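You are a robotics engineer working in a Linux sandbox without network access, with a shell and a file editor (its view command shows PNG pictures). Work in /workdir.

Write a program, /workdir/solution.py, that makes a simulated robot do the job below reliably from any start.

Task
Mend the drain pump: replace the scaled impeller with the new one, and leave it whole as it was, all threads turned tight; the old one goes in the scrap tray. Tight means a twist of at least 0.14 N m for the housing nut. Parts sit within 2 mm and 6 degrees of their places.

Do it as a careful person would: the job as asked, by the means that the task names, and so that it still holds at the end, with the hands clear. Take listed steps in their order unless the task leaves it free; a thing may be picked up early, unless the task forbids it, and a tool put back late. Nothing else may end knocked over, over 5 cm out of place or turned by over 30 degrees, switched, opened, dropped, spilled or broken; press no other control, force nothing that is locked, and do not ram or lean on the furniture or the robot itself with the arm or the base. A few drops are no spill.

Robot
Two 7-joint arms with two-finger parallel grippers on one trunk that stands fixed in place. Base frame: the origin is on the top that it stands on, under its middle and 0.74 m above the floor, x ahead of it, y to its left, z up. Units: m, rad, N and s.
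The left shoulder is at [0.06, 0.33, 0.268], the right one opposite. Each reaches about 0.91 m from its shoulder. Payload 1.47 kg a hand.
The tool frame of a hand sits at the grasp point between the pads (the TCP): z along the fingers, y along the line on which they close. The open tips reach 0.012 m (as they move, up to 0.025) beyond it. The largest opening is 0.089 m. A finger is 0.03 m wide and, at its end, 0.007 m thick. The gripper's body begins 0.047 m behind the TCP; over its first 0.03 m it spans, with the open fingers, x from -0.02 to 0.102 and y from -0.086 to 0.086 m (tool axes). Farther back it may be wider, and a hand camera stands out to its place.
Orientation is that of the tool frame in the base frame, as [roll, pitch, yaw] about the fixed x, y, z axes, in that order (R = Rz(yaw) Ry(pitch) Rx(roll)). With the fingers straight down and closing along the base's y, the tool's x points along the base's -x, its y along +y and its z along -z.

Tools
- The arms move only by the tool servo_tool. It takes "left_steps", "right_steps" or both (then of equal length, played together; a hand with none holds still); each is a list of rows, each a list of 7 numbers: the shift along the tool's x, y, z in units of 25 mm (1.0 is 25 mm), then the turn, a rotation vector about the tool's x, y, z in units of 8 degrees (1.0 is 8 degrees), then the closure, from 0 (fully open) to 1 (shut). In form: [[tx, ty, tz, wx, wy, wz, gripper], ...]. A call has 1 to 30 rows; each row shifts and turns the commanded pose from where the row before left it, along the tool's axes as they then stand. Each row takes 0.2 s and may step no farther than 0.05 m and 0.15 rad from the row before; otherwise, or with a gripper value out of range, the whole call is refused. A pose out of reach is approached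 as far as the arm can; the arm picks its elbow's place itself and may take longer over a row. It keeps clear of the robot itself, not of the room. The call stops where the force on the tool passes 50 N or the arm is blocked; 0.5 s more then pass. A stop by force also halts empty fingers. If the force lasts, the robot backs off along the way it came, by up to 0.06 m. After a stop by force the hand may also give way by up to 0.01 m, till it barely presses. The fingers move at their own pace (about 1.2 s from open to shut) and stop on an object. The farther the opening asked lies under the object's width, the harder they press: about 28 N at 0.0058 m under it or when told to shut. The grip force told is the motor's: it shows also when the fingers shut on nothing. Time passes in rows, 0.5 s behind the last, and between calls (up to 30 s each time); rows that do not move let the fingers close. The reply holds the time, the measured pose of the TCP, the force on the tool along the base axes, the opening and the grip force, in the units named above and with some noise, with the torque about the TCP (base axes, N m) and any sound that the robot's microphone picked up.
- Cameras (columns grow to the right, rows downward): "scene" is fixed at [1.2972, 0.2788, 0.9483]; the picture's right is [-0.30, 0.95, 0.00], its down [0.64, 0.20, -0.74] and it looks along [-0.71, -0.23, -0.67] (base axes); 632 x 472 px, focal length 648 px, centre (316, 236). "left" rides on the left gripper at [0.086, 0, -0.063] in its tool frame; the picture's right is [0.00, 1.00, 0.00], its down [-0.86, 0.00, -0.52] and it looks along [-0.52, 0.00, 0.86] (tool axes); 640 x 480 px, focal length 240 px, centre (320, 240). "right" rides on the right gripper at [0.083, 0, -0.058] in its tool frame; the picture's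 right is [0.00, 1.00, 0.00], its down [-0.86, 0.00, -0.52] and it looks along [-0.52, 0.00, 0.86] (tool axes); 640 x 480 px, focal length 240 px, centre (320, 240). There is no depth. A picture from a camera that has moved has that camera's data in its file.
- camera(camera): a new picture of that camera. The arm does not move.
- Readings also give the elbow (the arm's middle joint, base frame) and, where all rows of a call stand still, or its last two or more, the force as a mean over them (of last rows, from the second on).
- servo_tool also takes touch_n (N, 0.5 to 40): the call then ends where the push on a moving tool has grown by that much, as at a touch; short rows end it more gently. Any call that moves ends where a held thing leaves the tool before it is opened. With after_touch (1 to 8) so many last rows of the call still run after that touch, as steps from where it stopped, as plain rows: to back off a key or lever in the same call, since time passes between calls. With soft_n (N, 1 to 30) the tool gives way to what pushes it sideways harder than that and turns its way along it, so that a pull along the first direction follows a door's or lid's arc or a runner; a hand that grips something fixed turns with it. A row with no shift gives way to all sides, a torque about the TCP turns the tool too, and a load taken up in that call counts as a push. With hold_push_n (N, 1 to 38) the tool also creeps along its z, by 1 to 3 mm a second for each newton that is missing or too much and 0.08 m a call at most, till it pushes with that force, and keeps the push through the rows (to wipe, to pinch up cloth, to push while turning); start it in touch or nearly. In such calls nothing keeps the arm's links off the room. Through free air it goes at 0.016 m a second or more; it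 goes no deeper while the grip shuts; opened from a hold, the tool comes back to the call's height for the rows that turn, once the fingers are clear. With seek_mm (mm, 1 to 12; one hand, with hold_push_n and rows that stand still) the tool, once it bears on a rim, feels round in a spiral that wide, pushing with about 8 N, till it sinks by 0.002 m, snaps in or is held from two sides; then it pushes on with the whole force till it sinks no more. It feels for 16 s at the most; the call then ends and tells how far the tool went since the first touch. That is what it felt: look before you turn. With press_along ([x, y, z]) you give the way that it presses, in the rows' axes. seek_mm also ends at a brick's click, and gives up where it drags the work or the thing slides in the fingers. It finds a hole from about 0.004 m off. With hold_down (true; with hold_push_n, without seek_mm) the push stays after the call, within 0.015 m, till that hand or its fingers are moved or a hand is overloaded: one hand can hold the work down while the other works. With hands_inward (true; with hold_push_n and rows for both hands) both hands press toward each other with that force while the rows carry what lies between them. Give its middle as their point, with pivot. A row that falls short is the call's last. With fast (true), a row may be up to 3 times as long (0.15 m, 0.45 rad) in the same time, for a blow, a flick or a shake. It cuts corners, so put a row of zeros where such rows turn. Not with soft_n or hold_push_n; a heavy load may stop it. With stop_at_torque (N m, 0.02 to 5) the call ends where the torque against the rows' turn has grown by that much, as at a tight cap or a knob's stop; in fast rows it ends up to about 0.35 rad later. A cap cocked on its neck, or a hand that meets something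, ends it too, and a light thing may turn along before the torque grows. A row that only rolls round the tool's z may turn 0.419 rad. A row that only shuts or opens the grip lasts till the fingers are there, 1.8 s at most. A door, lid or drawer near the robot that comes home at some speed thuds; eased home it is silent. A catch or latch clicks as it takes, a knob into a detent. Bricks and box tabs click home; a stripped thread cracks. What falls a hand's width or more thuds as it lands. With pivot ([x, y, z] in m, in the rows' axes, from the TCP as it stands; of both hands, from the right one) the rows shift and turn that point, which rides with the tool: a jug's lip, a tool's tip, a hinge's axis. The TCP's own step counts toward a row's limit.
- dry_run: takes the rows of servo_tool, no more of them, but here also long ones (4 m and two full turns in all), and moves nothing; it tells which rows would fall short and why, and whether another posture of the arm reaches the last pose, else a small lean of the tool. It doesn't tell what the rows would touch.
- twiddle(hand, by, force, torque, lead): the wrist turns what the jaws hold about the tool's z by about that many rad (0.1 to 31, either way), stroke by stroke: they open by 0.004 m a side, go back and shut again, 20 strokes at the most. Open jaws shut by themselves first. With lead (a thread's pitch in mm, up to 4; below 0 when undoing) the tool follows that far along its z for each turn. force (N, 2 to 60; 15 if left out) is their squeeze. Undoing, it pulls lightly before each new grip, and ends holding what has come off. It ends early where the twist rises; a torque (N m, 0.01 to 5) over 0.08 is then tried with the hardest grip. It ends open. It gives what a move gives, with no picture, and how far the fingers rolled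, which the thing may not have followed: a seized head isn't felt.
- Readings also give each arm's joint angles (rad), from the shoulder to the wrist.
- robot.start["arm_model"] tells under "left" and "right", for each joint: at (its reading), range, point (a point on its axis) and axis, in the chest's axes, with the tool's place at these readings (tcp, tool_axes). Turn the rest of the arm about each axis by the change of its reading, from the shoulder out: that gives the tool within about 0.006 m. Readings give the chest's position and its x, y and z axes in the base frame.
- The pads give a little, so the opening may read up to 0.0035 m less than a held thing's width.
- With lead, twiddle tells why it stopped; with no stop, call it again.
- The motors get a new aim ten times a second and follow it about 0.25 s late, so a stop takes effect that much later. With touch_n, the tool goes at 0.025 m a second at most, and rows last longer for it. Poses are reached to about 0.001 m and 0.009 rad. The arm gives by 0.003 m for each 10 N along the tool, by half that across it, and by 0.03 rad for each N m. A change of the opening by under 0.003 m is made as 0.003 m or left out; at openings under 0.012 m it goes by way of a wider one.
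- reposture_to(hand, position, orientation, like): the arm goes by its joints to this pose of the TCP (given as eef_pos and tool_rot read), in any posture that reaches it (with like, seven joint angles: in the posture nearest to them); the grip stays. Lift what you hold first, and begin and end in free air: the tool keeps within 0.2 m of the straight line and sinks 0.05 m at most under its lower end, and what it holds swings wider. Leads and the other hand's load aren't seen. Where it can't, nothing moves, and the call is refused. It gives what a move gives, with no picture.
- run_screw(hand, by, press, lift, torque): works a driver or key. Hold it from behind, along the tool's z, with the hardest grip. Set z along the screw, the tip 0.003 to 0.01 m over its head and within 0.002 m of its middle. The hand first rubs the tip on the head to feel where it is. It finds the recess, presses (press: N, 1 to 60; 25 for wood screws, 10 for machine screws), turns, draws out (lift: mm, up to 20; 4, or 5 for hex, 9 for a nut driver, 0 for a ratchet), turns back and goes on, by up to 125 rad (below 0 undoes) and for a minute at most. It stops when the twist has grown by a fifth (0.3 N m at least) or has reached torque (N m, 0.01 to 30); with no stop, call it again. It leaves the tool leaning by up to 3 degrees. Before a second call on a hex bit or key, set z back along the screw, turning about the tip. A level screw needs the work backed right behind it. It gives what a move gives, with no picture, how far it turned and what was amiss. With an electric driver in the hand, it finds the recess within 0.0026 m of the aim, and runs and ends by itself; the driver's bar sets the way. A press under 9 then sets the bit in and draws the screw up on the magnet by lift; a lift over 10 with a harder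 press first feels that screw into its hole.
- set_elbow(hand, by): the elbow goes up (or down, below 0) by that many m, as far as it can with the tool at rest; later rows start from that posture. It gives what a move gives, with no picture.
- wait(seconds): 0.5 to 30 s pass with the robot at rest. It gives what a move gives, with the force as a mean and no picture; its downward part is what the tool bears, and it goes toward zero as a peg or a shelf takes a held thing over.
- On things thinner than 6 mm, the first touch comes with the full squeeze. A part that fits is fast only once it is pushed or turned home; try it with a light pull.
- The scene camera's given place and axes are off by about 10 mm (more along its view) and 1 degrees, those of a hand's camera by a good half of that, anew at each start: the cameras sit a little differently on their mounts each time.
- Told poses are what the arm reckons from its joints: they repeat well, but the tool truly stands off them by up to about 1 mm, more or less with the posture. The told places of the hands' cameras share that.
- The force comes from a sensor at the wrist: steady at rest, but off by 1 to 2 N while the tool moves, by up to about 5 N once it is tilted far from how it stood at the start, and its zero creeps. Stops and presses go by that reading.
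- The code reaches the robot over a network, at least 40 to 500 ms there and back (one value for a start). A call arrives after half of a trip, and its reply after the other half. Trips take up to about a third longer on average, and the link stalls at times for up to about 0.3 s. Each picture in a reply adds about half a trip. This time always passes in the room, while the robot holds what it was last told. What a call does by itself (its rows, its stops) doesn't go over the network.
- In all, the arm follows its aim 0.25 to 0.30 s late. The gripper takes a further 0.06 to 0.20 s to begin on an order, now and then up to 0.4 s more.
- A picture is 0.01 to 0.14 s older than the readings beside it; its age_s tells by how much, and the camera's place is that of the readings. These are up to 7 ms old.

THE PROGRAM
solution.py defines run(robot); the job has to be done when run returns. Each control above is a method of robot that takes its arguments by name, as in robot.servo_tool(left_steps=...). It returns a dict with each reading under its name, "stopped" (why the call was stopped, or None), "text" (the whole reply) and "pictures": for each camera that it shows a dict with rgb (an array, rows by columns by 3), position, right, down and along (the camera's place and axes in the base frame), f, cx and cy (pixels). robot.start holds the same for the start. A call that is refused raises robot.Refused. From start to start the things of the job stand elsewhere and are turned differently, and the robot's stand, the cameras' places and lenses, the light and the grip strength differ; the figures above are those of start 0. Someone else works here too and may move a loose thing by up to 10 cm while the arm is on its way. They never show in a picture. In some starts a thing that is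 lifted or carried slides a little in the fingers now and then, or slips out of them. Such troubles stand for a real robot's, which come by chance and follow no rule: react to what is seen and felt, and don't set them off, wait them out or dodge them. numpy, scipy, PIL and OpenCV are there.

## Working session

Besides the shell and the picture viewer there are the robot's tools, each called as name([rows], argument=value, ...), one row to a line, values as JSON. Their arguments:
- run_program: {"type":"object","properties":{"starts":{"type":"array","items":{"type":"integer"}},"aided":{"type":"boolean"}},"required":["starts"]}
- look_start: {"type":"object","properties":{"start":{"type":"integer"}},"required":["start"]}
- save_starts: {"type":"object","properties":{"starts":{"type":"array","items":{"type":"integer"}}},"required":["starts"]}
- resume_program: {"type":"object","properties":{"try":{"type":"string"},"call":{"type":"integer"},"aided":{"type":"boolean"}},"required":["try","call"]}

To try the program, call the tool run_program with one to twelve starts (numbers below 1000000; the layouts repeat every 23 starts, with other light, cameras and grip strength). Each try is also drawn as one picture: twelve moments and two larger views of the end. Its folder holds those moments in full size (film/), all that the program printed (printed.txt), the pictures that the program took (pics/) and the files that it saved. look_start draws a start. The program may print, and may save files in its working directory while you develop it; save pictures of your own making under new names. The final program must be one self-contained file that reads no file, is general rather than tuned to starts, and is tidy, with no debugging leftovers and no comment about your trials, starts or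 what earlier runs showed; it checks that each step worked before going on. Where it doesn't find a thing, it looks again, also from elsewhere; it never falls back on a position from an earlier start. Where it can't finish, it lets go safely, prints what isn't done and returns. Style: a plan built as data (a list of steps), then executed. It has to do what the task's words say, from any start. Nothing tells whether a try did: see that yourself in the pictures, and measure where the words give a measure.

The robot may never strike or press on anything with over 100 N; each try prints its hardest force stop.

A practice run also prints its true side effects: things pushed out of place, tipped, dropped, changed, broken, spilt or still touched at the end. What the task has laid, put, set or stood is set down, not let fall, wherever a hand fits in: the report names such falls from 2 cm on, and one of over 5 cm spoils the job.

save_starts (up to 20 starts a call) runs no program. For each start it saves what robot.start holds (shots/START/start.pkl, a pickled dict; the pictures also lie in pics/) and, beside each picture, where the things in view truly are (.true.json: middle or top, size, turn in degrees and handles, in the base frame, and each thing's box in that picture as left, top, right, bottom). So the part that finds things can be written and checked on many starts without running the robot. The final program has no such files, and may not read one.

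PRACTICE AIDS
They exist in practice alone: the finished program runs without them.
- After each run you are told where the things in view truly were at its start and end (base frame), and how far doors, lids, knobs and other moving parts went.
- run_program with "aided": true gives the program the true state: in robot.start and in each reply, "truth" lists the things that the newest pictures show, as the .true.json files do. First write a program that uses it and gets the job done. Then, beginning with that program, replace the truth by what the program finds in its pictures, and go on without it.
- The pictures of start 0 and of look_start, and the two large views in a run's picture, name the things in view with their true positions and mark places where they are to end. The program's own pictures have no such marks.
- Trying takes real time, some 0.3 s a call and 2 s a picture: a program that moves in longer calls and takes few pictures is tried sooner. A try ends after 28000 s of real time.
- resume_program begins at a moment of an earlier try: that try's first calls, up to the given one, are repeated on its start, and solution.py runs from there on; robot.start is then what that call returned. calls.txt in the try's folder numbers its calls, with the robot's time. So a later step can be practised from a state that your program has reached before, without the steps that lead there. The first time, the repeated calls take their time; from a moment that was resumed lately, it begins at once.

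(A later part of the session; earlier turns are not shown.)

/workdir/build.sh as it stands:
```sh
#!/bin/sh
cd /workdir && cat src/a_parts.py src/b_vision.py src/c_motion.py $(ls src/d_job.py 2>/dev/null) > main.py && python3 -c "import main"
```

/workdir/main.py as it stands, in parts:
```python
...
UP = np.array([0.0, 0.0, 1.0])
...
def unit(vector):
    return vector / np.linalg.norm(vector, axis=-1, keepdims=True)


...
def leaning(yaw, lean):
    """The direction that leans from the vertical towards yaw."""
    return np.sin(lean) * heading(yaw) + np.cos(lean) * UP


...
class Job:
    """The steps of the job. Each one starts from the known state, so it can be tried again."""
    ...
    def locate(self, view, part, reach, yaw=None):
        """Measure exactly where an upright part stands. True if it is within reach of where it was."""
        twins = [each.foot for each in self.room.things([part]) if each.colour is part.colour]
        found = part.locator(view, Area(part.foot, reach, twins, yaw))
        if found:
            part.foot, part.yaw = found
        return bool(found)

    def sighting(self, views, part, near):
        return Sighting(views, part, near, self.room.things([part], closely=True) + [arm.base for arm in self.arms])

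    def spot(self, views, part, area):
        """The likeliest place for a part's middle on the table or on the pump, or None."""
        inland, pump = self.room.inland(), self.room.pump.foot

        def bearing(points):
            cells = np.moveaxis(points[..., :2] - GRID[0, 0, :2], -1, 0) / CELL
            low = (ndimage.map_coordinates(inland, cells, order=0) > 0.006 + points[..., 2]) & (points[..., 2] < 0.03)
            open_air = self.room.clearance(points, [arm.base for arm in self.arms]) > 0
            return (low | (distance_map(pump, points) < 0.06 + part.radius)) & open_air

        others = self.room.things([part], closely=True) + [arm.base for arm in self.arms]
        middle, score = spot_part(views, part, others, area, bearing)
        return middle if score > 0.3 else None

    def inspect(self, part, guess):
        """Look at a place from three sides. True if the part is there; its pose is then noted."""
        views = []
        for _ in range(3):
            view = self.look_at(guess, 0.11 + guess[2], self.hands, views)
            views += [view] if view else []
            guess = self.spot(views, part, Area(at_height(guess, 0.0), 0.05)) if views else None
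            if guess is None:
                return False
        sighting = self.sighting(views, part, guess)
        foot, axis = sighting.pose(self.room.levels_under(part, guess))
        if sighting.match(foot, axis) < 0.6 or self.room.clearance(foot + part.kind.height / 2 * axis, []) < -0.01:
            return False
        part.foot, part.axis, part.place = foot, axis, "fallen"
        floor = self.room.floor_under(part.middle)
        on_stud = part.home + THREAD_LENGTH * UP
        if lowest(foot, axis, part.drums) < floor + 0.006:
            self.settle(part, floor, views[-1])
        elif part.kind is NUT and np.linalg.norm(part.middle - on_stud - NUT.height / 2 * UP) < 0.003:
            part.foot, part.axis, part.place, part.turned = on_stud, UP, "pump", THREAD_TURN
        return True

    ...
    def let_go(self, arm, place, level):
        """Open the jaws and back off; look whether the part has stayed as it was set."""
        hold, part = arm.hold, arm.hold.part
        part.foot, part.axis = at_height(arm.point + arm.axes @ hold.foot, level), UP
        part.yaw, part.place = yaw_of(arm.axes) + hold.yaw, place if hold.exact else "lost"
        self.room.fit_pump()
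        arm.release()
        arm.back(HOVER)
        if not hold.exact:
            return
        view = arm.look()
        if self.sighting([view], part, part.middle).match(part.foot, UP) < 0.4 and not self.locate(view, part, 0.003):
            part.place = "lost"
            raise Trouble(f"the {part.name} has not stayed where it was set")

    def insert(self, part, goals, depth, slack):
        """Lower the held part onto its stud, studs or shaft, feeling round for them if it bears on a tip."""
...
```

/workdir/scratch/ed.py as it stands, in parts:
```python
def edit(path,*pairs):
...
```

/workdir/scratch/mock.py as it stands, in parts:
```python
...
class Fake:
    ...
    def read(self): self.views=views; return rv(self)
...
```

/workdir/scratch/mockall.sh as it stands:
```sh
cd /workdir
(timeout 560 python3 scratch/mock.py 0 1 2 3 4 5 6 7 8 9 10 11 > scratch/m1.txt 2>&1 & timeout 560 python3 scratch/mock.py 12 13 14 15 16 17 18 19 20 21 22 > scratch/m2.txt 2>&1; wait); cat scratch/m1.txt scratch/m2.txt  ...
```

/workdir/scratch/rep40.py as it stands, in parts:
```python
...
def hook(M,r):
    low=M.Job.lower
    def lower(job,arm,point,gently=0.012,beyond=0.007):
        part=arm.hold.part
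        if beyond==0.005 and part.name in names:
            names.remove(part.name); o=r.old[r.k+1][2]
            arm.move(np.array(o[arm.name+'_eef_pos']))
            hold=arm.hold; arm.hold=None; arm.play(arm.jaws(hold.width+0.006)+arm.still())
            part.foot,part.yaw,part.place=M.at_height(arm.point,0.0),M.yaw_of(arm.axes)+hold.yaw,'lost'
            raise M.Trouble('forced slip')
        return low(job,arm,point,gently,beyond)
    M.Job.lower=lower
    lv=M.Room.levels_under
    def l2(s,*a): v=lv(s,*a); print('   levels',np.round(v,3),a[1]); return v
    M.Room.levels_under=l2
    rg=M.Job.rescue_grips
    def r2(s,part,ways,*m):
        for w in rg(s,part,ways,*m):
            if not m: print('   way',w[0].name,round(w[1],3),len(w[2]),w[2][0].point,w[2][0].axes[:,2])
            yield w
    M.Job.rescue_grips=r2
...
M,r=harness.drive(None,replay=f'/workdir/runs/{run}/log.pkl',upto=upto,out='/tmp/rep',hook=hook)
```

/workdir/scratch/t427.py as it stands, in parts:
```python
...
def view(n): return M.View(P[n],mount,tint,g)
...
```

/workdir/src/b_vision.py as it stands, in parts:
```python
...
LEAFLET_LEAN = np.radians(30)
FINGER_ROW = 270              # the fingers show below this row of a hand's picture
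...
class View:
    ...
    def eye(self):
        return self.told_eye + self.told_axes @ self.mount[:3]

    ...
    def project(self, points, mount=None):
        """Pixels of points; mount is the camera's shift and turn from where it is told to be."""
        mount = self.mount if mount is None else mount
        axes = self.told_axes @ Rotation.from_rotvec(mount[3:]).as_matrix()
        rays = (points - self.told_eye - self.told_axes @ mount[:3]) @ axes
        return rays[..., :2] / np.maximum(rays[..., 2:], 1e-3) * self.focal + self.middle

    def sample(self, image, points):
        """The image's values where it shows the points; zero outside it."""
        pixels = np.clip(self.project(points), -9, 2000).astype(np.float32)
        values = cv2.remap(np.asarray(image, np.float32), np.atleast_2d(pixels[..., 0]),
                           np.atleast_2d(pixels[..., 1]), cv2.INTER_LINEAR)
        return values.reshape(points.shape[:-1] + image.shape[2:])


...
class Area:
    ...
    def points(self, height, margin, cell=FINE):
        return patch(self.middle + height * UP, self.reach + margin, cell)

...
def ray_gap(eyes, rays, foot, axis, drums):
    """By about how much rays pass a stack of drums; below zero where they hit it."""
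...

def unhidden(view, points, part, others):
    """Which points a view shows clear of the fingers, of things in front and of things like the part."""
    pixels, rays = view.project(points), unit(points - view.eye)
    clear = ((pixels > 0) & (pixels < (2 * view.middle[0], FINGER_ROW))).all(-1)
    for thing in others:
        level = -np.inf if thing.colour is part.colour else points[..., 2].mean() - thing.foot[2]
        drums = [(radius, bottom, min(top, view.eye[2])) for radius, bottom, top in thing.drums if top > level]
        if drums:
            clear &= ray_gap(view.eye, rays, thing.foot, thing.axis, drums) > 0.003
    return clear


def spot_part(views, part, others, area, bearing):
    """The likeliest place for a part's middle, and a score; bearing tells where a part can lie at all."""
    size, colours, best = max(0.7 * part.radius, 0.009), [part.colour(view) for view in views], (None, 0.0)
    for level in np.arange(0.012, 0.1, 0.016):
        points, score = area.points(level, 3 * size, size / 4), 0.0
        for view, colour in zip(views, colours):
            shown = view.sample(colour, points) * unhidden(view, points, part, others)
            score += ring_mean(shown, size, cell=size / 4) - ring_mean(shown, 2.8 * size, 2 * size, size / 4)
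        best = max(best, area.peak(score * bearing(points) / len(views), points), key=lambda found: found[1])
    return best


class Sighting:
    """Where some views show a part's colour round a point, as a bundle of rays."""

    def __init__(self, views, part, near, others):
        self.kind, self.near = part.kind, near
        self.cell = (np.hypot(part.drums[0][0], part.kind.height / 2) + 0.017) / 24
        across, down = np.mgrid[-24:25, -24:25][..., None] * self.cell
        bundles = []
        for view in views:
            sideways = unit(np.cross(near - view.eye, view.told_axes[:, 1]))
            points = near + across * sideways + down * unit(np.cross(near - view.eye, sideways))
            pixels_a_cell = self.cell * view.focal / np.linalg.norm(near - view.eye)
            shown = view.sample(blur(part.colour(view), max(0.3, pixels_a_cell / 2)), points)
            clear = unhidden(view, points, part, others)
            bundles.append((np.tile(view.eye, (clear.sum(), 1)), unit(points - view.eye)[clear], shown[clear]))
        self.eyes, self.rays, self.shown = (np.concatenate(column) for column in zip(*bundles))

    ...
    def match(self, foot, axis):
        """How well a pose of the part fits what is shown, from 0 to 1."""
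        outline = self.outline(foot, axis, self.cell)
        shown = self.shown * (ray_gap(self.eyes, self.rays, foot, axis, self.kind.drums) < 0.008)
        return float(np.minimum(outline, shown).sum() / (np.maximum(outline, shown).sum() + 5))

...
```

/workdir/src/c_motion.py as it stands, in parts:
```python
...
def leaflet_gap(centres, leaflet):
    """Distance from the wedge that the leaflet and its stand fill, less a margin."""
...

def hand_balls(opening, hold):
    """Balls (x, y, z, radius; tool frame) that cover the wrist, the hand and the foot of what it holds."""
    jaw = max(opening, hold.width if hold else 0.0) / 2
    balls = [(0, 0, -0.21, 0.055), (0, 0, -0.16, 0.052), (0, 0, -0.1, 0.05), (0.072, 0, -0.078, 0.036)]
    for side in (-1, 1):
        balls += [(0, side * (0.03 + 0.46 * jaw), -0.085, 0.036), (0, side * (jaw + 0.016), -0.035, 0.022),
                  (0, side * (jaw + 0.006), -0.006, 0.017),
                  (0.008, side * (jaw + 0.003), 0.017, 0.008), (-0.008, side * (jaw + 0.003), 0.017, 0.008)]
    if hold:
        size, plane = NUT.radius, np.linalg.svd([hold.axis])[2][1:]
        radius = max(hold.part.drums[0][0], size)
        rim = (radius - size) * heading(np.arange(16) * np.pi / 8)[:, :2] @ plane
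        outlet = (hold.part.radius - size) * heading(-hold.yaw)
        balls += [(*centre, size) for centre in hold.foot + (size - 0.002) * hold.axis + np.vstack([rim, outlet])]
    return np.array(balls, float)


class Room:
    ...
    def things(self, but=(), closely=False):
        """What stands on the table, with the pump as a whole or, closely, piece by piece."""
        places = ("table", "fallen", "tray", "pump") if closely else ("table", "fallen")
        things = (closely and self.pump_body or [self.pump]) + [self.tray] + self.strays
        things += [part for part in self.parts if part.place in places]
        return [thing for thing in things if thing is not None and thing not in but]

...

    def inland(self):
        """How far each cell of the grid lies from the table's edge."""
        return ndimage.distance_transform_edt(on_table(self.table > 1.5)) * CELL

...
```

```bash
cd /workdir && python3 - <<'E'
import sys; sys.path.insert(0,'scratch')
from ed import edit
edit('src/b_vision.py',
 ('def unhidden(view, points, part, others):','def spot_part(',''),
 ('def spot_part(views, part, others, area, bearing):','def spot_part(views, part, room, area, bearing):'),
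 ('view.sample(colour, points) * unhidden(view, points, part, others)','view.sample(colour, points) * room.unhidden(view, points, part)'),
 ('def __init__(self, views, part, near, others):','def __init__(self, views, part, near, room):'),
 ('clear = unhidden(view, points, part, others)','clear = room.unhidden(view, points, part)'))
edit('src/c_motion.py',
 ('def hand_balls(opening, hold):','''def meets_leaflet(eye, rays, leaflet):
    """Which rays end on the leaflet's face, whose paper and prints look like the parts."""
    x, y, yaw = leaflet
    normal = leaning(yaw + np.pi / 2, np.pi / 2 + LEAFLET_LEAN)
    run = ((x, y, 0.0) - eye) @ normal / (rays @ normal + 1e-9)
    ends = eye + run[..., None] * rays
    return (run > 0) & (ends[..., 2] > 0) & (leaflet_gap(ends, leaflet) < 0)


def hand_balls(opening, hold):'''),
 ('    def inland(self):','''    def unhidden(self, view, points, part):
        """Which points a view shows clear of the fingers, of things in front and of things like the part."""
        pixels, rays = view.project(points), unit(points - view.eye)
        clear = ((pixels > 0) & (pixels < (2 * view.middle[0], FINGER_ROW))).all(-1)
        for thing in self.things([part], closely=True) + [arm.base for arm in self.arms]:
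            level = -np.inf if thing.colour is part.colour else points[..., 2].mean() - thing.foot[2]
            drums = [(radius, bottom, min(top, view.eye[2])) for radius, bottom, top in thing.drums if top > level]
            if drums:
                clear &= ray_gap(view.eye, rays, thing.foot, thing.axis, drums) > 0.003
        return clear & ~meets_leaflet(view.eye, rays, self.leaflet)

    def inland(self):'''))
edit('src/d_job.py',
 ('    def sighting(self, views, part, near):','    def spot(self, views',''),
 ('''        others = self.room.things([part], closely=True) + [arm.base for arm in self.arms]
        middle, score = spot_part(views, part, others, area, bearing)''','''        middle, score = spot_part(views, part, self.room, area, bearing)'''),
 ('sighting = self.sighting(views, part, guess)','sighting = Sighting(views, part, guess, self.room)'),
 ('''        if self.sighting([view], part, part.middle).match(part.foot, UP) < 0.4 and not self.locate(view, part, 0.003):''',
  '''        match = Sighting([view], part, part.middle, self.room).match(part.foot, UP)
        if match < 0.4 and not self.locate(view, part, 0.003):'''))
E
./build.sh && grep -n "sighting\|unhidden" main.py; grep -n "~\|##" runs/040_start488/log.txt | cut -c1-200 | sed -n 1,60p
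```

```text
594:    sightings = []
597:        sightings += [(view, index, view.project(nut[0] + NUT.height * UP)) for index, nut in enumerate(nuts) if nut]
598:    if len(sightings) < 8:
603:        seen = [view.project(tops[index], guess[:6]) - pixel for view, index, pixel in sightings]
611:    if np.percentile(np.abs(best.fun[:2 * len(sightings)]), 75) > 1.0:
642:            shown = view.sample(colour, points) * room.unhidden(view, points, part)
661:            clear = room.unhidden(view, points, part)
809:    def unhidden(self, view, points, part):
1469:        sighting = Sighting(views, part, guess, self.room)
1470:        foot, axis = sighting.pose(self.room.levels_under(part, guess))
1471:        if sighting.match(foot, axis) < 0.6 or self.room.clearance(foot + part.kind.height / 2 * axis, []) < -0.01:
1:## survey the table
29:## measure the pump
65:## unscrew the first nut
101:## lay the first nut aside
115:## unscrew the second nut
269:## lay the second nut aside
271:##   the second nut slipped out of the fingers
282:##   ~not at [0.25  0.187 0.012] true (array([0.258, 0.188, 0.015]), 180)
326:##   ~found second nut fallen lean 180 true 180 at [189, 33, 14] err [1.6, -0.7, -0.5]
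339:##   the second nut slipped out of the fingers
349:##   ~found second nut fallen lean 84 true 78 at [49, -139, 10] err [2.3, -0.6, 0.5]
372:##   ~found second nut fallen lean 84 true 90 at [101, -181, 10] err [0.7, -0.5, -0.5]
400:##   ~found second nut table lean 0 true 0 at [139, 57, 15] err [0.7, -0.6, -0.5]
419:## unscrew the third nut
451:## lay the third nut aside
461:## lift the housing off and lay it aside
476:## put the scaled impeller in the scrap tray
534:## set the new impeller on the shaft
546:##   the new impeller slipped out of the fingers
566:##   ~found new impeller table lean 0 true 0 at [29, -351, 13] err [0.4, 0.6, 0.0]
608:##   ~DROP over seat new impeller 3 [-0.  -0.6  0. ]
610:##   forced slip
622:##   ~found new impeller fallen lean 3 true 0 at [0, 0, 75] err [0.6, -0.5, 1.7]
645:##   ~found new impeller table lean 0 true 0 at [139, -277, 13] err [1.1, -0.7, 0.0]
667:## set the housing on the studs
680:##   ~DROP over seat housing 4 [-0.3 -0.1 -0. ]
682:##   forced slip
698:##   ~found housing fallen lean 42 true 0 at [-140, 14, 129] err [-138.2, 13.4, 44.0]
705:##   the housing is not between the fingers
712:##   ~not at [-0.073  0.047  0.012] true (array([0.069, 0.155, 0.085]), 0)
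724:##   ~found housing fallen lean 1 true 0 at [0, 0, 87] err [1.2, 0.0, 2.4]
745:##   ~found housing fallen lean 1 true 0 at [137, -86, 26] err [0.3, -0.4, 1.1]
767:##   ~found housing fallen lean 0 true 0 at [139, -86, 25] err [1.3, -0.6, 0.2]
789:##   ~found housing fallen lean 1 true 0 at [138, -86, 26] err [0.2, -0.3, 0.7]
810:##   ~found housing fallen lean 0 true 0 at [138, -87, 25] err [0.9, -0.4, 0.3]
816:##   the housing slipped out of the fingers
828:##   ~found housing fallen lean 1 true 0 at [139, -86, 26] err [0.9, 0.2, 0.6]
849:##   ~found housing fallen lean 0 true 0 at [139, -86, 25] err [0.5, 0.1, 0.5]
874:##   ~found housing fallen lean 0 true 0 at [138, -86, 25] err [0.6, -0.1, 0.2]
901:##   ~found housing fallen lean 0 true 0 at [139, -86, 26] err [0.4, -0.2, 0.5]
923:##   ~found housing fallen lean 0 true 0 at [138, -86, 25] err [0.5, -0.5, 0.3]
945:##   ~found housing fallen lean 0 true 0 at [138, -87, 25] err [0.7, -0.4, 0.2]
959:##   the housing does not stand up
971:##   ~found housing fallen lean 1 true 0 at [139, -87, 26] err [0.8, -0.9, 0.6]
977:##   the housing slipped out of the fingers
990:##   ~found housing table lean 0 true 0 at [141, -88, 25] err [0.5, -0.2, 0.0]
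1008:## screw the first nut on tight
1025:##   ~DROP over seat first nut 2 [-0.3  0.7 -0. ]
1027:##   forced slip
1039:##   ~found first nut pump lean 0 true 0 at [-51, 0, 86] err [0.5, -0.7, -0.5]
1109:## screw the second nut on tight
1286:## screw the third nut on tight
1347:## take the hands away
1351:## The pump is mended.
```

```bash
cd /workdir && timeout 550 python3 scratch/rep40.py 040_start488 625 2>&1 | tail -30 | cut -c1-220
```

```text
[259 t485 lay the second nut aside]   the second nut slipped out of the fingers
   levels [0.    0.005] [0.2496 0.187  0.012 ]
[268 t500 lay the second nut aside]   ~not at [0.25  0.187 0.012] true (array([0.258, 0.188, 0.015]), 180)
   levels [0.    0.005] [0.2496 0.187  0.012 ]
[310 t588 lay the second nut aside]   ~found second nut fallen lean 180 true 180 at [189, 33, 14] err [1.6, -0.7, -0.5]
   way right 0.034 565 [0.2618 0.189  0.0402] [-0.4283 -0.3364 -0.8387]
[319 t614 lay the second nut aside]   the second nut slipped out of the fingers
   levels [0.    0.005] [0.1165 0.0145 0.012 ]
[327 t629 lay the second nut aside]   ~found second nut fallen lean 84 true 78 at [49, -139, 10] err [2.3, -0.6, 0.5]
   way right 0.034 22 [0.1102 0.0143 0.0315] [-0.4196 -0.0503 -0.9063]
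   levels [0.    0.005] [ 0.1709 -0.0265  0.012 ]
[347 t672 lay the second nut aside]   ~found second nut fallen lean 84 true 90 at [101, -181, 10] err [0.7, -0.5, -0.5]
   way right 0.034 12 [ 0.1667 -0.0214  0.0308] [ 0.2064 -0.2071 -0.9563]
   levels [0.    0.005] [0.2101 0.2098 0.028 ]
[371 t727 lay the second nut aside]   ~found second nut table lean 0 true 0 at [139, 57, 15] err [0.7, -0.6, -0.5]
[497 t1002 set the new impeller on the shaft]   the new impeller slipped out of the fingers
   levels [0.    0.008] [ 0.1004 -0.1915  0.012 ]
[514 t1031 set the new impeller on the shaft]   ~found new impeller table lean 0 true 0 at [29, -351, 13] err [0.4, 0.6, 0.0]
[551 t1099 set the new impeller on the shaft]   forced slip
   levels [0.06  0.087] [0.0751 0.1585 0.076 ]
[561 t1115 set the new impeller on the shaft]   ~found new impeller fallen lean 3 true 0 at [0, 0, 74] err [0.7, -0.6, 1.2]
   way right 0.03 356 [0.0712 0.1531 0.1012] [-0.0194  0.0487 -0.9986]
   levels [0.    0.008] [ 0.2124 -0.1156  0.012 ]
[580 t1154 set the new impeller on the shaft]   ~found new impeller table lean 0 true 0 at [138, -277, 13] err [1.0, -0.7, 0.0]
[608 t1204 set the housing on the studs]   forced slip
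replay ended mismatch at 613: camera vs servo_tool
end t 1211.2 calls 613 cpu 62
```

```bash
cd /workdir && python3 - <<'E'
s=open('scratch/rep40.py').read()
s=s.replace("    rg=M.Job.rescue_grips","""    sp=M.spot_part
    def s3(*a):
        v=sp(*a); print('   spot',r.n,len(a[0]),a[1].name,None if v[0] is None else (v[0]-r.job.room.pump.foot).round(3),round(v[1],2)); return v
    M.spot_part=s3
    rg=M.Job.rescue_grips""")
open('scratch/rep40.py','w').write(s)
E
timeout 550 python3 scratch/rep40.py 040_start488 625 2>&1 | tail -8 | cut -c1-220; sed -n 680,700p runs/040_start488/log.txt | cut -c1-150
```

```text
   spot 578 2 new impeller [ 0.142 -0.27   0.012] 0.98
   spot 580 3 new impeller [ 0.142 -0.27   0.012] 0.97
   levels [0.    0.008] [ 0.2124 -0.1156  0.012 ]
[580 t1154 set the new impeller on the shaft]   ~found new impeller table lean 0 true 0 at [138, -277, 13] err [1.0, -0.7, 0.0]
[608 t1204 set the housing on the studs]   forced slip
   spot 612 1 housing [-0.001 -0.     0.092] 0.75
replay ended mismatch at 613: camera vs servo_tool
end t 1211.2 calls 613 cpu 61
##   ~DROP over seat housing 4 [-0.3 -0.1 -0. ]
608 t1204 r servo 3r dz0.0 roll0.00 g0.57  p [0.0697, 0.1546, 0.1452] q [1.44, 0.15, 0.12, 2.11, -0.02, 0.88, 1.56] F [-0.5, -0.1, 0.8] Tz 0.01 w 0.03
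##   forced slip
609 t1206 r servo 1r dz0.0 roll0.00 g0.43  p [0.0697, 0.1546, 0.1452] q [1.44, 0.15, 0.12, 2.11, -0.02, 0.88, 1.56] F [-0.5, -0.1, 0.7] Tz 0.01 w 0.05
610 t1206 r servo 2r dz-4.4 roll0.00 g0.43 {'touch_n': 15} p [0.0696, 0.1544, 0.1492] q [1.44, 0.14, 0.12, 2.11, -0.02, 0.9, 1.56] F [-0.6, 0.0, 0.7] 
611 t1208 r repos like[1.6, -0.05, -0.0, 2.18, 0.0, 1.01, 0.55]  p [0.0473, 0.1157, 0.2003] q [1.4, -0.05, 0.2, 2.18, 0.01, 1.0, 0.55] F [-0.3, 0.0, 0
612 camera right
613 t1211 r repos like[1.71, 0.15, -0.0, 1.94, 0.0, 1.06, -0.91]  p [-0.0109, 0.1721, 0.2019] q [1.6, 0.15, 0.11, 1.94, -0.02, 1.06, -0.9] F [-0.5, -0
614 camera right
615 t1213 r servo 3r dz-38.0 roll-0.00 g0.43  p [-0.0109, 0.1719, 0.2403] q [1.6, 0.12, 0.12, 1.86, -0.01, 1.16, -0.9] F [-0.6, 0.1, 0.5] Tz 0.01 w 0.
616 t1215 r repos like[1.78, 0.23, -0.0, 1.72, 0.0, 1.19, -2.67]  p [-0.0508, 0.1979, 0.2403] q [1.66, 0.23, 0.13, 1.72, -0.03, 1.2, -2.65] F [-0.3, 0
617 t1217 r servo 3r dz54.0 roll-0.00 g0.43  p [-0.0516, 0.1983, 0.1863] q [1.71, 0.27, 0.08, 1.82, -0.02, 1.05, -2.65] F [-0.6, -0.5, 0.5] Tz 0.01 w 
618 camera right
619 t1218 r servo 5r dz-94.0 roll0.00 g0.43  p [-0.0512, 0.1982, 0.2805] q [1.68, 0.22, 0.11, 1.62, -0.02, 1.31, -2.66] F [-0.1, -0.3, 0.4] Tz 0.01 w 
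620 t1224 r repos like[1.32, 0.1, 0.51, 1.79, -0.05, 1.27, 1.31]  p [-0.0546, 0.1601, 0.2799] q [1.42, 0.09, 0.4, 1.79, -0.04, 1.27, 1.3] F [-0.7, -0.
621 t1225 r servo 4r dz78.0 roll0.00 g0.43  p [-0.0548, 0.1598, 0.202] q [1.41, 0.14, 0.41, 1.96, -0.06, 1.05, 1.32] F [-0.7, -0.3, 0.6] Tz 0.02 w 0.0
622 camera right
  MATCH 0.75 0.076 [-0.0633  0.1679  0.092 ]
##   ~found housing fallen lean 42 true 0 at [-140, 14, 129] err [-138.2, 13.4, 44.0]
623 t1228 r servo 1r dz0.0 roll0.00 g0.41  p [-0.0547, 0.1599, 0.2022] q [1.41, 0.14, 0.41, 1.96, -0.06, 1.05, 1.32] F [-0.7, 0.0, 0.7] Tz 0.01 w 0.05
624 t1229 r servo 2r dz-18.0 roll-0.00 g0.41  p [-0.0545, 0.1591, 0.2199] q [1.41, 0.13, 0.41, 1.93, -0.05, 1.1, 1.31] F [-0.6, -0.3, 0.0] Tz 0.01 w 0
```

```bash
cd /workdir && (for r in 427 484 489; do echo == $r; timeout 280 python3 scratch/rep40.py 040_start$r 5000 2>&1 | grep -v "levels\|spot \|way " | cut -c1-170; done > /tmp/r1.txt & for r in 491 504 498; do echo == $r; timeout 280 python3 scratch/rep40.py 040_start$r 5000 2>&1 | grep -v "levels\|spot \|way " | cut -c1-170; done > /tmp/r2.txt; wait); cat /tmp/r1.txt /tmp/r2.txt
```

```text
== 427
[263 t541 unscrew the third nut]   the third nut slipped out of the fingers
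[273 t563 lay the third nut aside]   ~found third nut pump lean 0 true 0 at [-24, 45, 86] err [-0.1, -0.4, -0.5]
[346 t714 set the new impeller on the shaft]   forced slip
[356 t732 set the new impeller on the shaft]   ~found new impeller fallen lean 2 true 0 at [0, 0, 75] err [-0.3, -0.3, 2.0]
[375 t770 set the new impeller on the shaft]   ~found new impeller table lean 0 true 0 at [138, 186, 13] err [-0.6, -1.1, 0.0]
[403 t821 set the housing on the studs]   forced slip
[415 t839 set the housing on the studs]   ~found housing fallen lean 1 true 0 at [0, -1, 87] err [-0.7, -0.6, 1.8]
replay ended mismatch at 429: camera vs servo_tool
end t 866.9 calls 429 cpu 24
== 484
[247 t529 lay the third nut aside]   the third nut slipped out of the fingers
[257 t546 lay the third nut aside]   ~found third nut table lean 0 true 0 at [27, -97, 14] err [-0.2, 0.4, -0.5]
[266 t562 lay the third nut aside]   the third nut slipped out of the fingers
[275 t579 lay the third nut aside]   ~found third nut fallen lean 84 true 78 at [29, -213, 10] err [0.5, 0.6, 0.5]
[301 t640 lay the third nut aside]   ~found third nut table lean 0 true 0 at [58, -325, 14] err [0.2, 1.0, -0.5]
[388 t812 set the new impeller on the shaft]   the new impeller slipped out of the fingers
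[397 t827 set the new impeller on the shaft]   ~found new impeller table lean 0 true 0 at [-4, -287, 13] err [-0.2, 0.8, 0.0]
[566 t1185 screw the second nut on tight]   forced slip
[581 t1211 screw the second nut on tight]   ~found second nut pump lean 0 true 0 at [24, 45, 86] err [0.6, 0.6, -0.5]
[676 t1402 screw the third nut on tight]   forced slip
[686 t1421 screw the third nut on tight]   ~found third nut pump lean 0 true 0 at [24, -45, 86] err [-0.0, 0.6, -0.5]
[737 t1551 take the hands away] The pump is mended.
end t 1550.6 calls 737 cpu 40
== 489
[206 t486 set the new impeller on the shaft]   forced slip
[216 t502 set the new impeller on the shaft]   ~found new impeller fallen lean 2 true 0 at [1, 0, 75] err [-0.4, 0.2, 2.0]
[234 t541 set the new impeller on the shaft]   ~found new impeller table lean 0 true 0 at [122, 57, 13] err [-0.2, 0.7, 0.0]
[379 t842 screw the second nut on tight]   forced slip
[389 t858 screw the second nut on tight]   ~found second nut pump lean 0 true 0 at [24, 45, 86] err [-0.1, 0.2, -0.5]
[469 t1038 screw the third nut on tight]   forced slip
[479 t1056 screw the third nut on tight]   ~found third nut pump lean 0 true 0 at [24, -45, 86] err [-0.4, 0.1, -0.5]
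[551 t1220 take the hands away] The pump is mended.
end t 1220.0 calls 551 cpu 28
== 491
[125 t283 lay the second nut aside]   the second nut slipped out of the fingers
[133 t298 lay the second nut aside]   ~found second nut table lean 0 true 0 at [-3, -77, 15] err [-0.5, -0.1, -0.5]
[163 t364 lay the second nut aside]   ~found second nut table lean 0 true 0 at [174, -328, 14] err [-0.3, -0.1, -0.5]
[277 t603 set the new impeller on the shaft]   the new impeller slipped out of the fingers
[286 t618 set the new impeller on the shaft]   ~found new impeller table lean 0 true 0 at [29, 363, 13] err [0.1, -0.2, 0.0]
[322 t688 set the new impeller on the shaft]   forced slip
[334 t707 set the new impeller on the shaft]   ~found new impeller fallen lean 1 true 0 at [0, 0, 77] err [-0.3, -0.6, 4.4]
[354 t748 set the new impeller on the shaft]   ~found new impeller table lean 0 true 0 at [125, 44, 13] err [-1.4, -0.7, 0.0]
[381 t796 set the housing on the studs]   forced slip
[391 t811 set the housing on the studs]   ~found housing fallen lean 0 true 0 at [0, 0, 90] err [-1.7, -0.6, 4.8]
replay ended mismatch at 404: camera vs servo_tool
end t 836.5 calls 404 cpu 39
== 504
[306 t627 put the scaled impeller in the scrap tray]   the scaled impeller has not stayed where it was set
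[318 t649 put the scaled impeller in the scrap tray]   ~found scaled impeller fallen lean 0 true 0 at [81, -221, 17] err [-1.3, -0.2, 0.0]
[371 t743 screw the first nut on tight]   forced slip
[381 t759 screw the first nut on tight]   ~found first nut pump lean 0 true 0 at [51, 0, 86] err [0.5, -0.4, -0.5]
[464 t935 screw the second nut on tight]   forced slip
[478 t960 screw the second nut on tight]   ~found second nut pump lean 0 true 0 at [-24, -45, 86] err [0.4, -0.2, -0.5]
[621 t1216 screw the third nut on tight]   the third nut is not between the fingers
[631 t1234 screw the third nut on tight]   ~found third nut fallen lean 180 true 180 at [235, 306, 14] err [-0.0, -0.0, -0.5]
[654 t1287 screw the third nut on tight]   ~found third nut fallen lean 84 true 78 at [110, 139, 10] err [2.4, -0.7, 0.5]
[676 t1336 screw the third nut on tight]   ~found third nut table lean 0 true 0 at [113, 101, 15] err [0.3, -0.3, -0.5]
[688 t1356 screw the third nut on tight]   forced slip
[698 t1376 screw the third nut on tight]   ~found third nut pump lean 0 true 0 at [-24, 45, 86] err [0.7, -0.2, -0.5]
[770 t1529 take the hands away] The pump is mended.
end t 1529.3 calls 770 cpu 41
== 498
[272 t586 lay the third nut aside]   the third nut slipped out of the fingers
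[281 t604 lay the third nut aside]   ~found third nut fallen lean 180 true 180 at [136, 265, 15] err [0.6, -0.5, -0.5]
[304 t661 lay the third nut aside]   ~found third nut fallen lean 84 true 78 at [152, 335, 10] err [0.9, -2.6, 0.5]
[327 t720 lay the third nut aside]   ~found third nut table lean 0 true 0 at [148, 330, 14] err [1.1, -1.2, -0.5]
[333 t732 lay the third nut aside]   the third nut is not between the fingers
[343 t751 lay the third nut aside]   ~found third nut fallen lean 180 true None at [223, 382, 15] err None
[366 t804 lay the third nut aside]   ~found third nut fallen lean 84 true 78 at [143, 334, 10] err [0.6, -1.1, 0.5]
[373 t825 lay the third nut aside]   the third nut slipped out of the fingers
[382 t840 lay the third nut aside]   ~found third nut fallen lean 180 true 180 at [122, 272, 15] err [-0.1, -0.8, -0.5]
[403 t896 lay the third nut aside]   ~found third nut fallen lean 84 true 78 at [152, 339, 10] err [1.2, -2.0, 0.5]
[410 t922 lay the third nut aside]   the third nut slipped out of the fingers
[419 t938 lay the third nut aside]   ~found third nut fallen lean 180 true None at [202, 358, 15] err None
[443 t994 lay the third nut aside]   ~found third nut fallen lean 84 true 78 at [145, 329, 10] err [0.5, -0.1, 0.5]
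[469 t1061 lay the third nut aside]   ~found third nut table lean 0 true 0 at [149, 333, 15] err [0.1, -0.6, -0.5]
[686 t1516 screw the second nut on tight]   forced slip
[690 t1521 screw the second nut on tight]   ~not at [ 0.129 -0.259  0.028] true (array([ 0.13 , -0.261,  0.015]), 180)
[694 t1531 screw the second nut on tight]   ~not at [ 0.136 -0.273  0.012] true (array([ 0.13 , -0.261,  0.015]), 180)
[696 t1535 screw the second nut on tight]   ~not at [ 0.144 -0.255  0.028] true (array([ 0.13 , -0.261,  0.015]), 180)
[725 t1597 screw the second nut on tight]   ~not at [ 0.127 -0.262  0.012] true (array([ 0.13 , -0.261,  0.015]), 180)
[729 t1607 screw the second nut on tight]   ~not at [ 0.14  -0.255  0.028] true (array([ 0.13 , -0.261,  0.015]), 180)
[735 t1620 screw the second nut on tight]   ~found second nut table lean 0 true 0 at [0, -106, 14] err [-50.9, -106.7, -65.5]
replay ended mismatch at 754: reposture_to vs servo_tool
end t 1657.9 calls 754 cpu 93
```

```bash
cd /workdir; grep -n "##" runs/040_start498/log.txt | tail -22 | cut -c1-190; echo; grep -n "##" runs/040_start427/log.txt | sed -n 18,40p | cut -c1-190; echo; grep -n "##" runs/040_start491/log.txt | sed -n 20,40p | cut -c1-190
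```

```text
1437:##   ~not at [ 0.144 -0.266  0.028] true (array([ 0.13 , -0.261,  0.015]), 180)
1445:##   ~found second nut fallen lean 179 true 0 at [3, -105, 36] err [-48.1, -106.0, -44.2]
1521:##   the second nut cannot be reached where it lies
1524:##   ~not at [ 0.129 -0.261  0.028] true (array([ 0.13 , -0.261,  0.015]), 180)
1529:##   ~not at [ 0.142 -0.254  0.028] true (array([ 0.13 , -0.261,  0.015]), 180)
1537:##   ~not at [ 0.141 -0.271  0.028] true (array([ 0.13 , -0.261,  0.015]), 180)
1544:##   ~found second nut table lean 0 true 0 at [0, -106, 14] err [-50.9, -106.6, -65.5]
1593:##   the second nut cannot be reached where it lies
1597:##   ~not at [ 0.132 -0.255  0.012] true (array([ 0.13 , -0.261,  0.015]), 180)
1602:##   ~not at [ 0.126 -0.268  0.028] true (array([ 0.13 , -0.261,  0.015]), 180)
1612:##   ~not at [ 0.141 -0.269  0.028] true (array([ 0.13 , -0.261,  0.015]), 180)
1631:##   ~not at [ 0.555 -0.296  0.028] true (array([ 0.181, -0.155,  0.08 ]), 0)
1643:##   ~not at [ 0.128 -0.259  0.028] true (array([ 0.13 , -0.261,  0.015]), 180)
1648:##   ~not at [ 0.135 -0.273  0.028] true (array([ 0.13 , -0.261,  0.015]), 180)
1658:##   ~not at [ 0.144 -0.26   0.028] true (array([ 0.13 , -0.261,  0.015]), 180)
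1663:##   ~not at [ 0.137 -0.246  0.028] true (array([ 0.13 , -0.261,  0.015]), 180)
1689:##   ~found second nut fallen lean 69 true 180 at [-2, -106, 21] err [-2.2, -1.1, 6.2]
1702:##   the second nut cannot be reached where it lies
1722:##   ~not at [ 0.135 -0.262  0.012] true (array([ 0.13 , -0.261,  0.015]), 180)
1764:##   ~not at [ 0.135 -0.262  0.012] true (array([ 0.13 , -0.261,  0.015]), 180)
1889:##   the second nut cannot be found
1893:## Not done: screw the second nut on tight; screw the third nut on tight; take the hands away

432:## set the housing on the studs
446:##   ~DROP over seat housing 15 [0.1 0.6 0. ]
448:##   forced slip
462:##   ~found housing fallen lean 1 true 0 at [0, -1, 87] err [-0.7, -0.6, 1.8]
485:##   ~found housing table lean 0 true 0 at [162, 91, 25] err [-0.2, -0.4, 0.0]
503:## screw the first nut on tight
605:## screw the second nut on tight
621:##   ~DROP over seat second nut 1 [-0.1 -0.2  0. ]
623:##   forced slip
637:##   ~found second nut pump lean 0 true 0 at [-24, -45, 86] err [0.5, -0.5, -0.5]
775:## screw the third nut on tight
856:## take the hands away
860:## The pump is mended.

405:##   ~found new impeller table lean 0 true 0 at [125, 44, 13] err [-1.4, -0.7, 0.0]
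425:## set the housing on the studs
439:##   ~DROP over seat housing 2 [ 0.9  1.2 -0. ]
441:##   forced slip
453:##   ~found housing fallen lean 0 true 0 at [0, 0, 90] err [-1.7, -0.6, 4.8]
475:##   ~found housing table lean 0 true 0 at [137, -113, 25] err [-0.8, -0.7, 0.0]
493:## screw the first nut on tight
507:##   ~DROP over seat first nut 9 [-0.5  0.1 -0. ]
509:##   forced slip
521:##   ~found first nut pump lean 0 true 0 at [51, 1, 86] err [-0.8, 0.4, -0.5]
612:## screw the second nut on tight
715:## screw the third nut on tight
833:## take the hands away
836:## The pump is mended.
```

```bash
cd /workdir && ./build.sh && awk 'length>120{print FILENAME": "FNR}' main.py; python3 -m pyflakes main.py 2>&1 | head; python3 - <<'E'
import ast,re,collections
s=open('/workdir/main.py').read(); t=ast.parse(s)
names=collections.Counter(re.findall(r'[A-Za-z_]\w*',s))
for n in ast.walk(t):
    if isinstance(n,(ast.FunctionDef,ast.ClassDef)) and names[n.name]<2: print('unused',n.name)
    if isinstance(n,ast.Name) and isinstance(n.ctx,ast.Store) and names[n.id]<2: print('unused',n.id)
    if isinstance(n,ast.Attribute) and isinstance(n.ctx,ast.Store) and names[n.attr]<2: print('unused',n.attr)
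    if isinstance(n,ast.FunctionDef):
        used={x.id for x in ast.walk(n) if isinstance(x,ast.Name) and isinstance(x.ctx,ast.Load)}
        for a in n.args.args:
            if a.arg not in used and a.arg!='self': print('unused arg',n.name,a.arg)
        for x in ast.walk(n):
            if isinstance(x,ast.Name) and isinstance(x.ctx,ast.Store) and x.id not in used and x.id!='_': print('unused local',n.name,x.id)
E
```

```text
python3.13: No module named pyflakes
```

```bash
cd /workdir && (timeout 280 python3 scratch/rep40.py 040_start427 5000 2>&1 | tail -8 | cut -c1-170 > /tmp/r1.txt & timeout 280 python3 scratch/rep40.py 040_start491 5000 2>&1 | tail -8 | cut -c1-170 > /tmp/r2.txt; wait); cat /tmp/r1.txt /tmp/r2.txt; sed -n 470,486p runs/040_start427/log.txt | cut -c1-140;  sed -n 460,476p runs/040_start491/log.txt | cut -c1-140
```

```text
   spot 411 2 housing [-0.001 -0.013  0.076] 0.71
   spot 415 3 housing [-0.001  0.001  0.092] 0.73
   levels [0.    0.107] [ 0.1296 -0.1545  0.092 ]
[415 t839 set the housing on the studs]   ~found housing fallen lean 1 true 0 at [0, -1, 87] err [-0.7, -0.6, 1.8]
   way left 0.052 378 [ 0.1302 -0.1571  0.1178] [ 0.0032  0.0147 -0.9999]
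   spot 428 1 housing [0.162 0.091 0.012] 0.95
replay ended mismatch at 429: camera vs servo_tool
end t 866.9 calls 429 cpu 25
   spot 387 2 housing [0.001 0.002 0.092] 0.75
   spot 391 3 housing [0.001 0.002 0.092] 0.75
   levels [0.    0.107] [0.1302 0.1464 0.092 ]
[391 t811 set the housing on the studs]   ~found housing fallen lean 0 true 0 at [0, 0, 90] err [-1.7, -0.6, 4.8]
   way right 0.052 387 [0.1295 0.1443 0.1208] [-0.0049  0.0048 -1.    ]
   spot 403 1 housing [ 0.139 -0.112  0.028] 0.92
replay ended mismatch at 404: camera vs servo_tool
end t 836.5 calls 404 cpu 35
423 t858 l servo 2r dz11.1 roll-0.00 g1.00  p [0.2916, -0.0632, 0.0757] q [1.06, 0.2, -0.02, 2.29, 0.01, 0.66, -0.8] F [0.3, 0.2, -0.7] Tz 0
  SKIM True
424 t862 l servo 20r dz27.2 roll-0.00 g1.00 {'touch_n': 3.5} p [0.2918, -0.0644, 0.0576] q [1.05, 0.24, -0.02, 2.29, 0.01, 0.61, -0.81] F [0
425 t863 l servo 1r dz0.0 roll0.00 g0.50  p [0.2918, -0.0644, 0.0576] q [1.05, 0.24, -0.02, 2.29, 0.01, 0.61, -0.81] F [0.0, 0.1, 0.4] Tz 0.
426 t864 l servo 3r dz-55.0 roll0.00 g0.50  p [0.2911, -0.064, 0.1123] q [1.04, 0.12, -0.01, 2.26, 0.01, 0.76, -0.8] F [0.2, 0.0, 0.1] Tz 0.
427 t865 l repos like[0.99, -0.13, -0.0, 2.27, 0.0, 1.0, -0.59]  p [0.2916, -0.0191, 0.2005] q [1.01, -0.14, -0.02, 2.28, 0.0, 1.0, -0.59] F
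428 camera left
429 t867 l repos like[1.04, -0.05, -0.0, 2.43, 0.0, 0.76, -0.27]  p [0.2665, -0.0212, 0.1217] q [1.01, -0.04, 0.03, 2.43, 0.0, 0.76, -0.27] 
430 camera left
431 t870 l repos like[1.13, 0.14, 0.0, 2.19, 0.0, 0.8, 1.92]  p [0.2594, -0.0967, 0.1217] q [1.07, 0.15, 0.07, 2.19, -0.01, 0.81, 1.93] F [0
432 camera left
433 t876 l repos like[0.98, 0.2, 0.0, 2.11, 0.0, 0.82, -2.43]  p [0.3352, -0.076, 0.122] q [0.9, 0.2, 0.07, 2.12, -0.02, 0.82, -2.42] F [0.0
434 camera left
  MATCH 0.95 0.076 [ 0.2917 -0.0645  0.012 ]
  LOC housing fallen 0.006 err ([-0.2, -0.4, 0.0], 0.1) off [0.4, 0.5, 0.0] tilt 0 
##   ~found housing table lean 0 true 0 at [162, 91, 25] err [-0.2, -0.4, 0.0]
435 t879 l servo 1r dz0.0 roll0.00 g0.41  p [0.335, -0.076, 0.1219] q [0.9, 0.2, 0.07, 2.12, -0.02, 0.82, -2.42] F [-0.1, 0.0, 0.4] Tz -0.01
398 t829 r servo 2r dz10.2 roll-0.00 g1.00  p [0.2677, 0.0315, 0.0762] q [1.12, 0.09, -0.07, 2.43, 0.01, 0.63, -0.53] F [0.0, -0.9, -0.7] Tz
  SKIM True
399 t831 r servo 20r dz27.2 roll-0.00 g1.00 {'touch_n': 3.5} p [0.2683, 0.0327, 0.0642] q [1.12, 0.12, -0.07, 2.43, 0.02, 0.59, -0.53] F [0.
400 t833 r servo 1r dz0.0 roll0.00 g0.51  p [0.2677, 0.032, 0.0639] q [1.12, 0.12, -0.07, 2.44, 0.02, 0.59, -0.53] F [0.2, -0.9, 0.2] Tz 0.0
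401 t834 r servo 3r dz-55.0 roll0.00 g0.51  p [0.2681, 0.0323, 0.1194] q [1.11, -0.01, -0.06, 2.39, 0.0, 0.76, -0.52] F [0.1, -0.9, 0.1] Tz 
402 t835 r repos like[1.02, -0.28, 0.0, 2.42, 0.0, 1.01, -0.29]  p [0.2563, -0.0103, 0.2005] q [1.0, -0.29, 0.02, 2.42, 0.01, 1.0, -0.3] F [
403 camera right
404 t836 r repos like[1.08, -0.18, -0.0, 2.57, 0.0, 0.75, 0.03]  p [0.2324, -0.0057, 0.1218] q [0.98, -0.18, 0.1, 2.57, 0.02, 0.75, 0.01] F 
405 camera right
406 t840 r repos like[0.99, 0.04, 0.0, 2.33, 0.0, 0.78, -2.15]  p [0.2997, 0.0327, 0.122] q [0.97, 0.04, 0.01, 2.33, -0.0, 0.78, -2.15] F [0
407 camera right
408 t846 r repos like[1.13, 0.03, -0.0, 2.34, 0.0, 0.77, 2.17]  p [0.246, 0.0586, 0.1218] q [1.03, 0.02, 0.1, 2.34, -0.0, 0.77, 2.18] F [0.0
409 camera right
  MATCH 0.94 0.076 [0.2548 0.0329 0.012 ]
  LOC housing fallen 0.006 err ([-0.8, -0.7, 0.0], 1.3) off [0.6, 1.0, 0.0] tilt 0 
##   ~found housing table lean 0 true 0 at [137, -113, 25] err [-0.8, -0.7, 0.0]
410 t848 r servo 1r dz0.0 roll0.00 g0.41  p [0.246, 0.0585, 0.1218] q [1.03, 0.02, 0.1, 2.34, -0.0, 0.77, 2.18] F [0.1, -0.9, -0.1] Tz 0.0 w
```

```bash
cd /workdir && sh scratch/mockall.sh 160
```

```text
 1 0 EXC AttributeError("'types.SimpleNamespace' object has no attribute 'eye'")
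 1 1 EXC AttributeError("'types.SimpleNamespace' object has no attribute 'eye'")
 1 2 EXC AttributeError("'types.SimpleNamespace' object has no attribute 'eye'")
 1 3 EXC AttributeError("'types.SimpleNamespace' object has no attribute 'eye'")
 1 4 EXC AttributeError("'types.SimpleNamespace' object has no attribute 'eye'")
 1 5 EXC AttributeError("'types.SimpleNamespace' object has no attribute 'eye'")
 1 6 EXC AttributeError("'types.SimpleNamespace' object has no attribute 'eye'")
 1 7 EXC AttributeError("'types.SimpleNamespace' object has no attribute 'eye'")
 1   the scrap tray, the leaflet or the new impeller is not in plain sight
 1 8 EXC AttributeError("'types.SimpleNamespace' object has no attribute 'sample'")
 1 9 EXC AttributeError("'types.SimpleNamespace' object has no attribute 'eye'")
 1 10 EXC AttributeError("'types.SimpleNamespace' object has no attribute 'eye'")
 1 11 EXC AttributeError("'types.SimpleNamespace' object has no attribute 'eye'")
 1 12 EXC AttributeError("'types.SimpleNamespace' object has no attribute 'eye'")
 1 13 EXC AttributeError("'types.SimpleNamespace' object has no attribute 'eye'")
 1 14 EXC AttributeError("'types.SimpleNamespace' object has no attribute 'eye'")
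 1 15 EXC AttributeError("'types.SimpleNamespace' object has no attribute 'eye'")
 1 16 EXC AttributeError("'types.SimpleNamespace' object has no attribute 'eye'")
 1 17 EXC AttributeError("'types.SimpleNamespace' object has no attribute 'eye'")
 1 18 EXC AttributeError("'types.SimpleNamespace' object has no attribute 'eye'")
 1 19 EXC AttributeError("'types.SimpleNamespace' object has no attribute 'eye'")
 1 20 EXC AttributeError("'types.SimpleNamespace' object has no attribute 'eye'")
 1 21 EXC AttributeError("'types.SimpleNamespace' object has no attribute 'eye'")
 1 22 EXC AttributeError("'types.SimpleNamespace' object has no attribute 'eye'")
```

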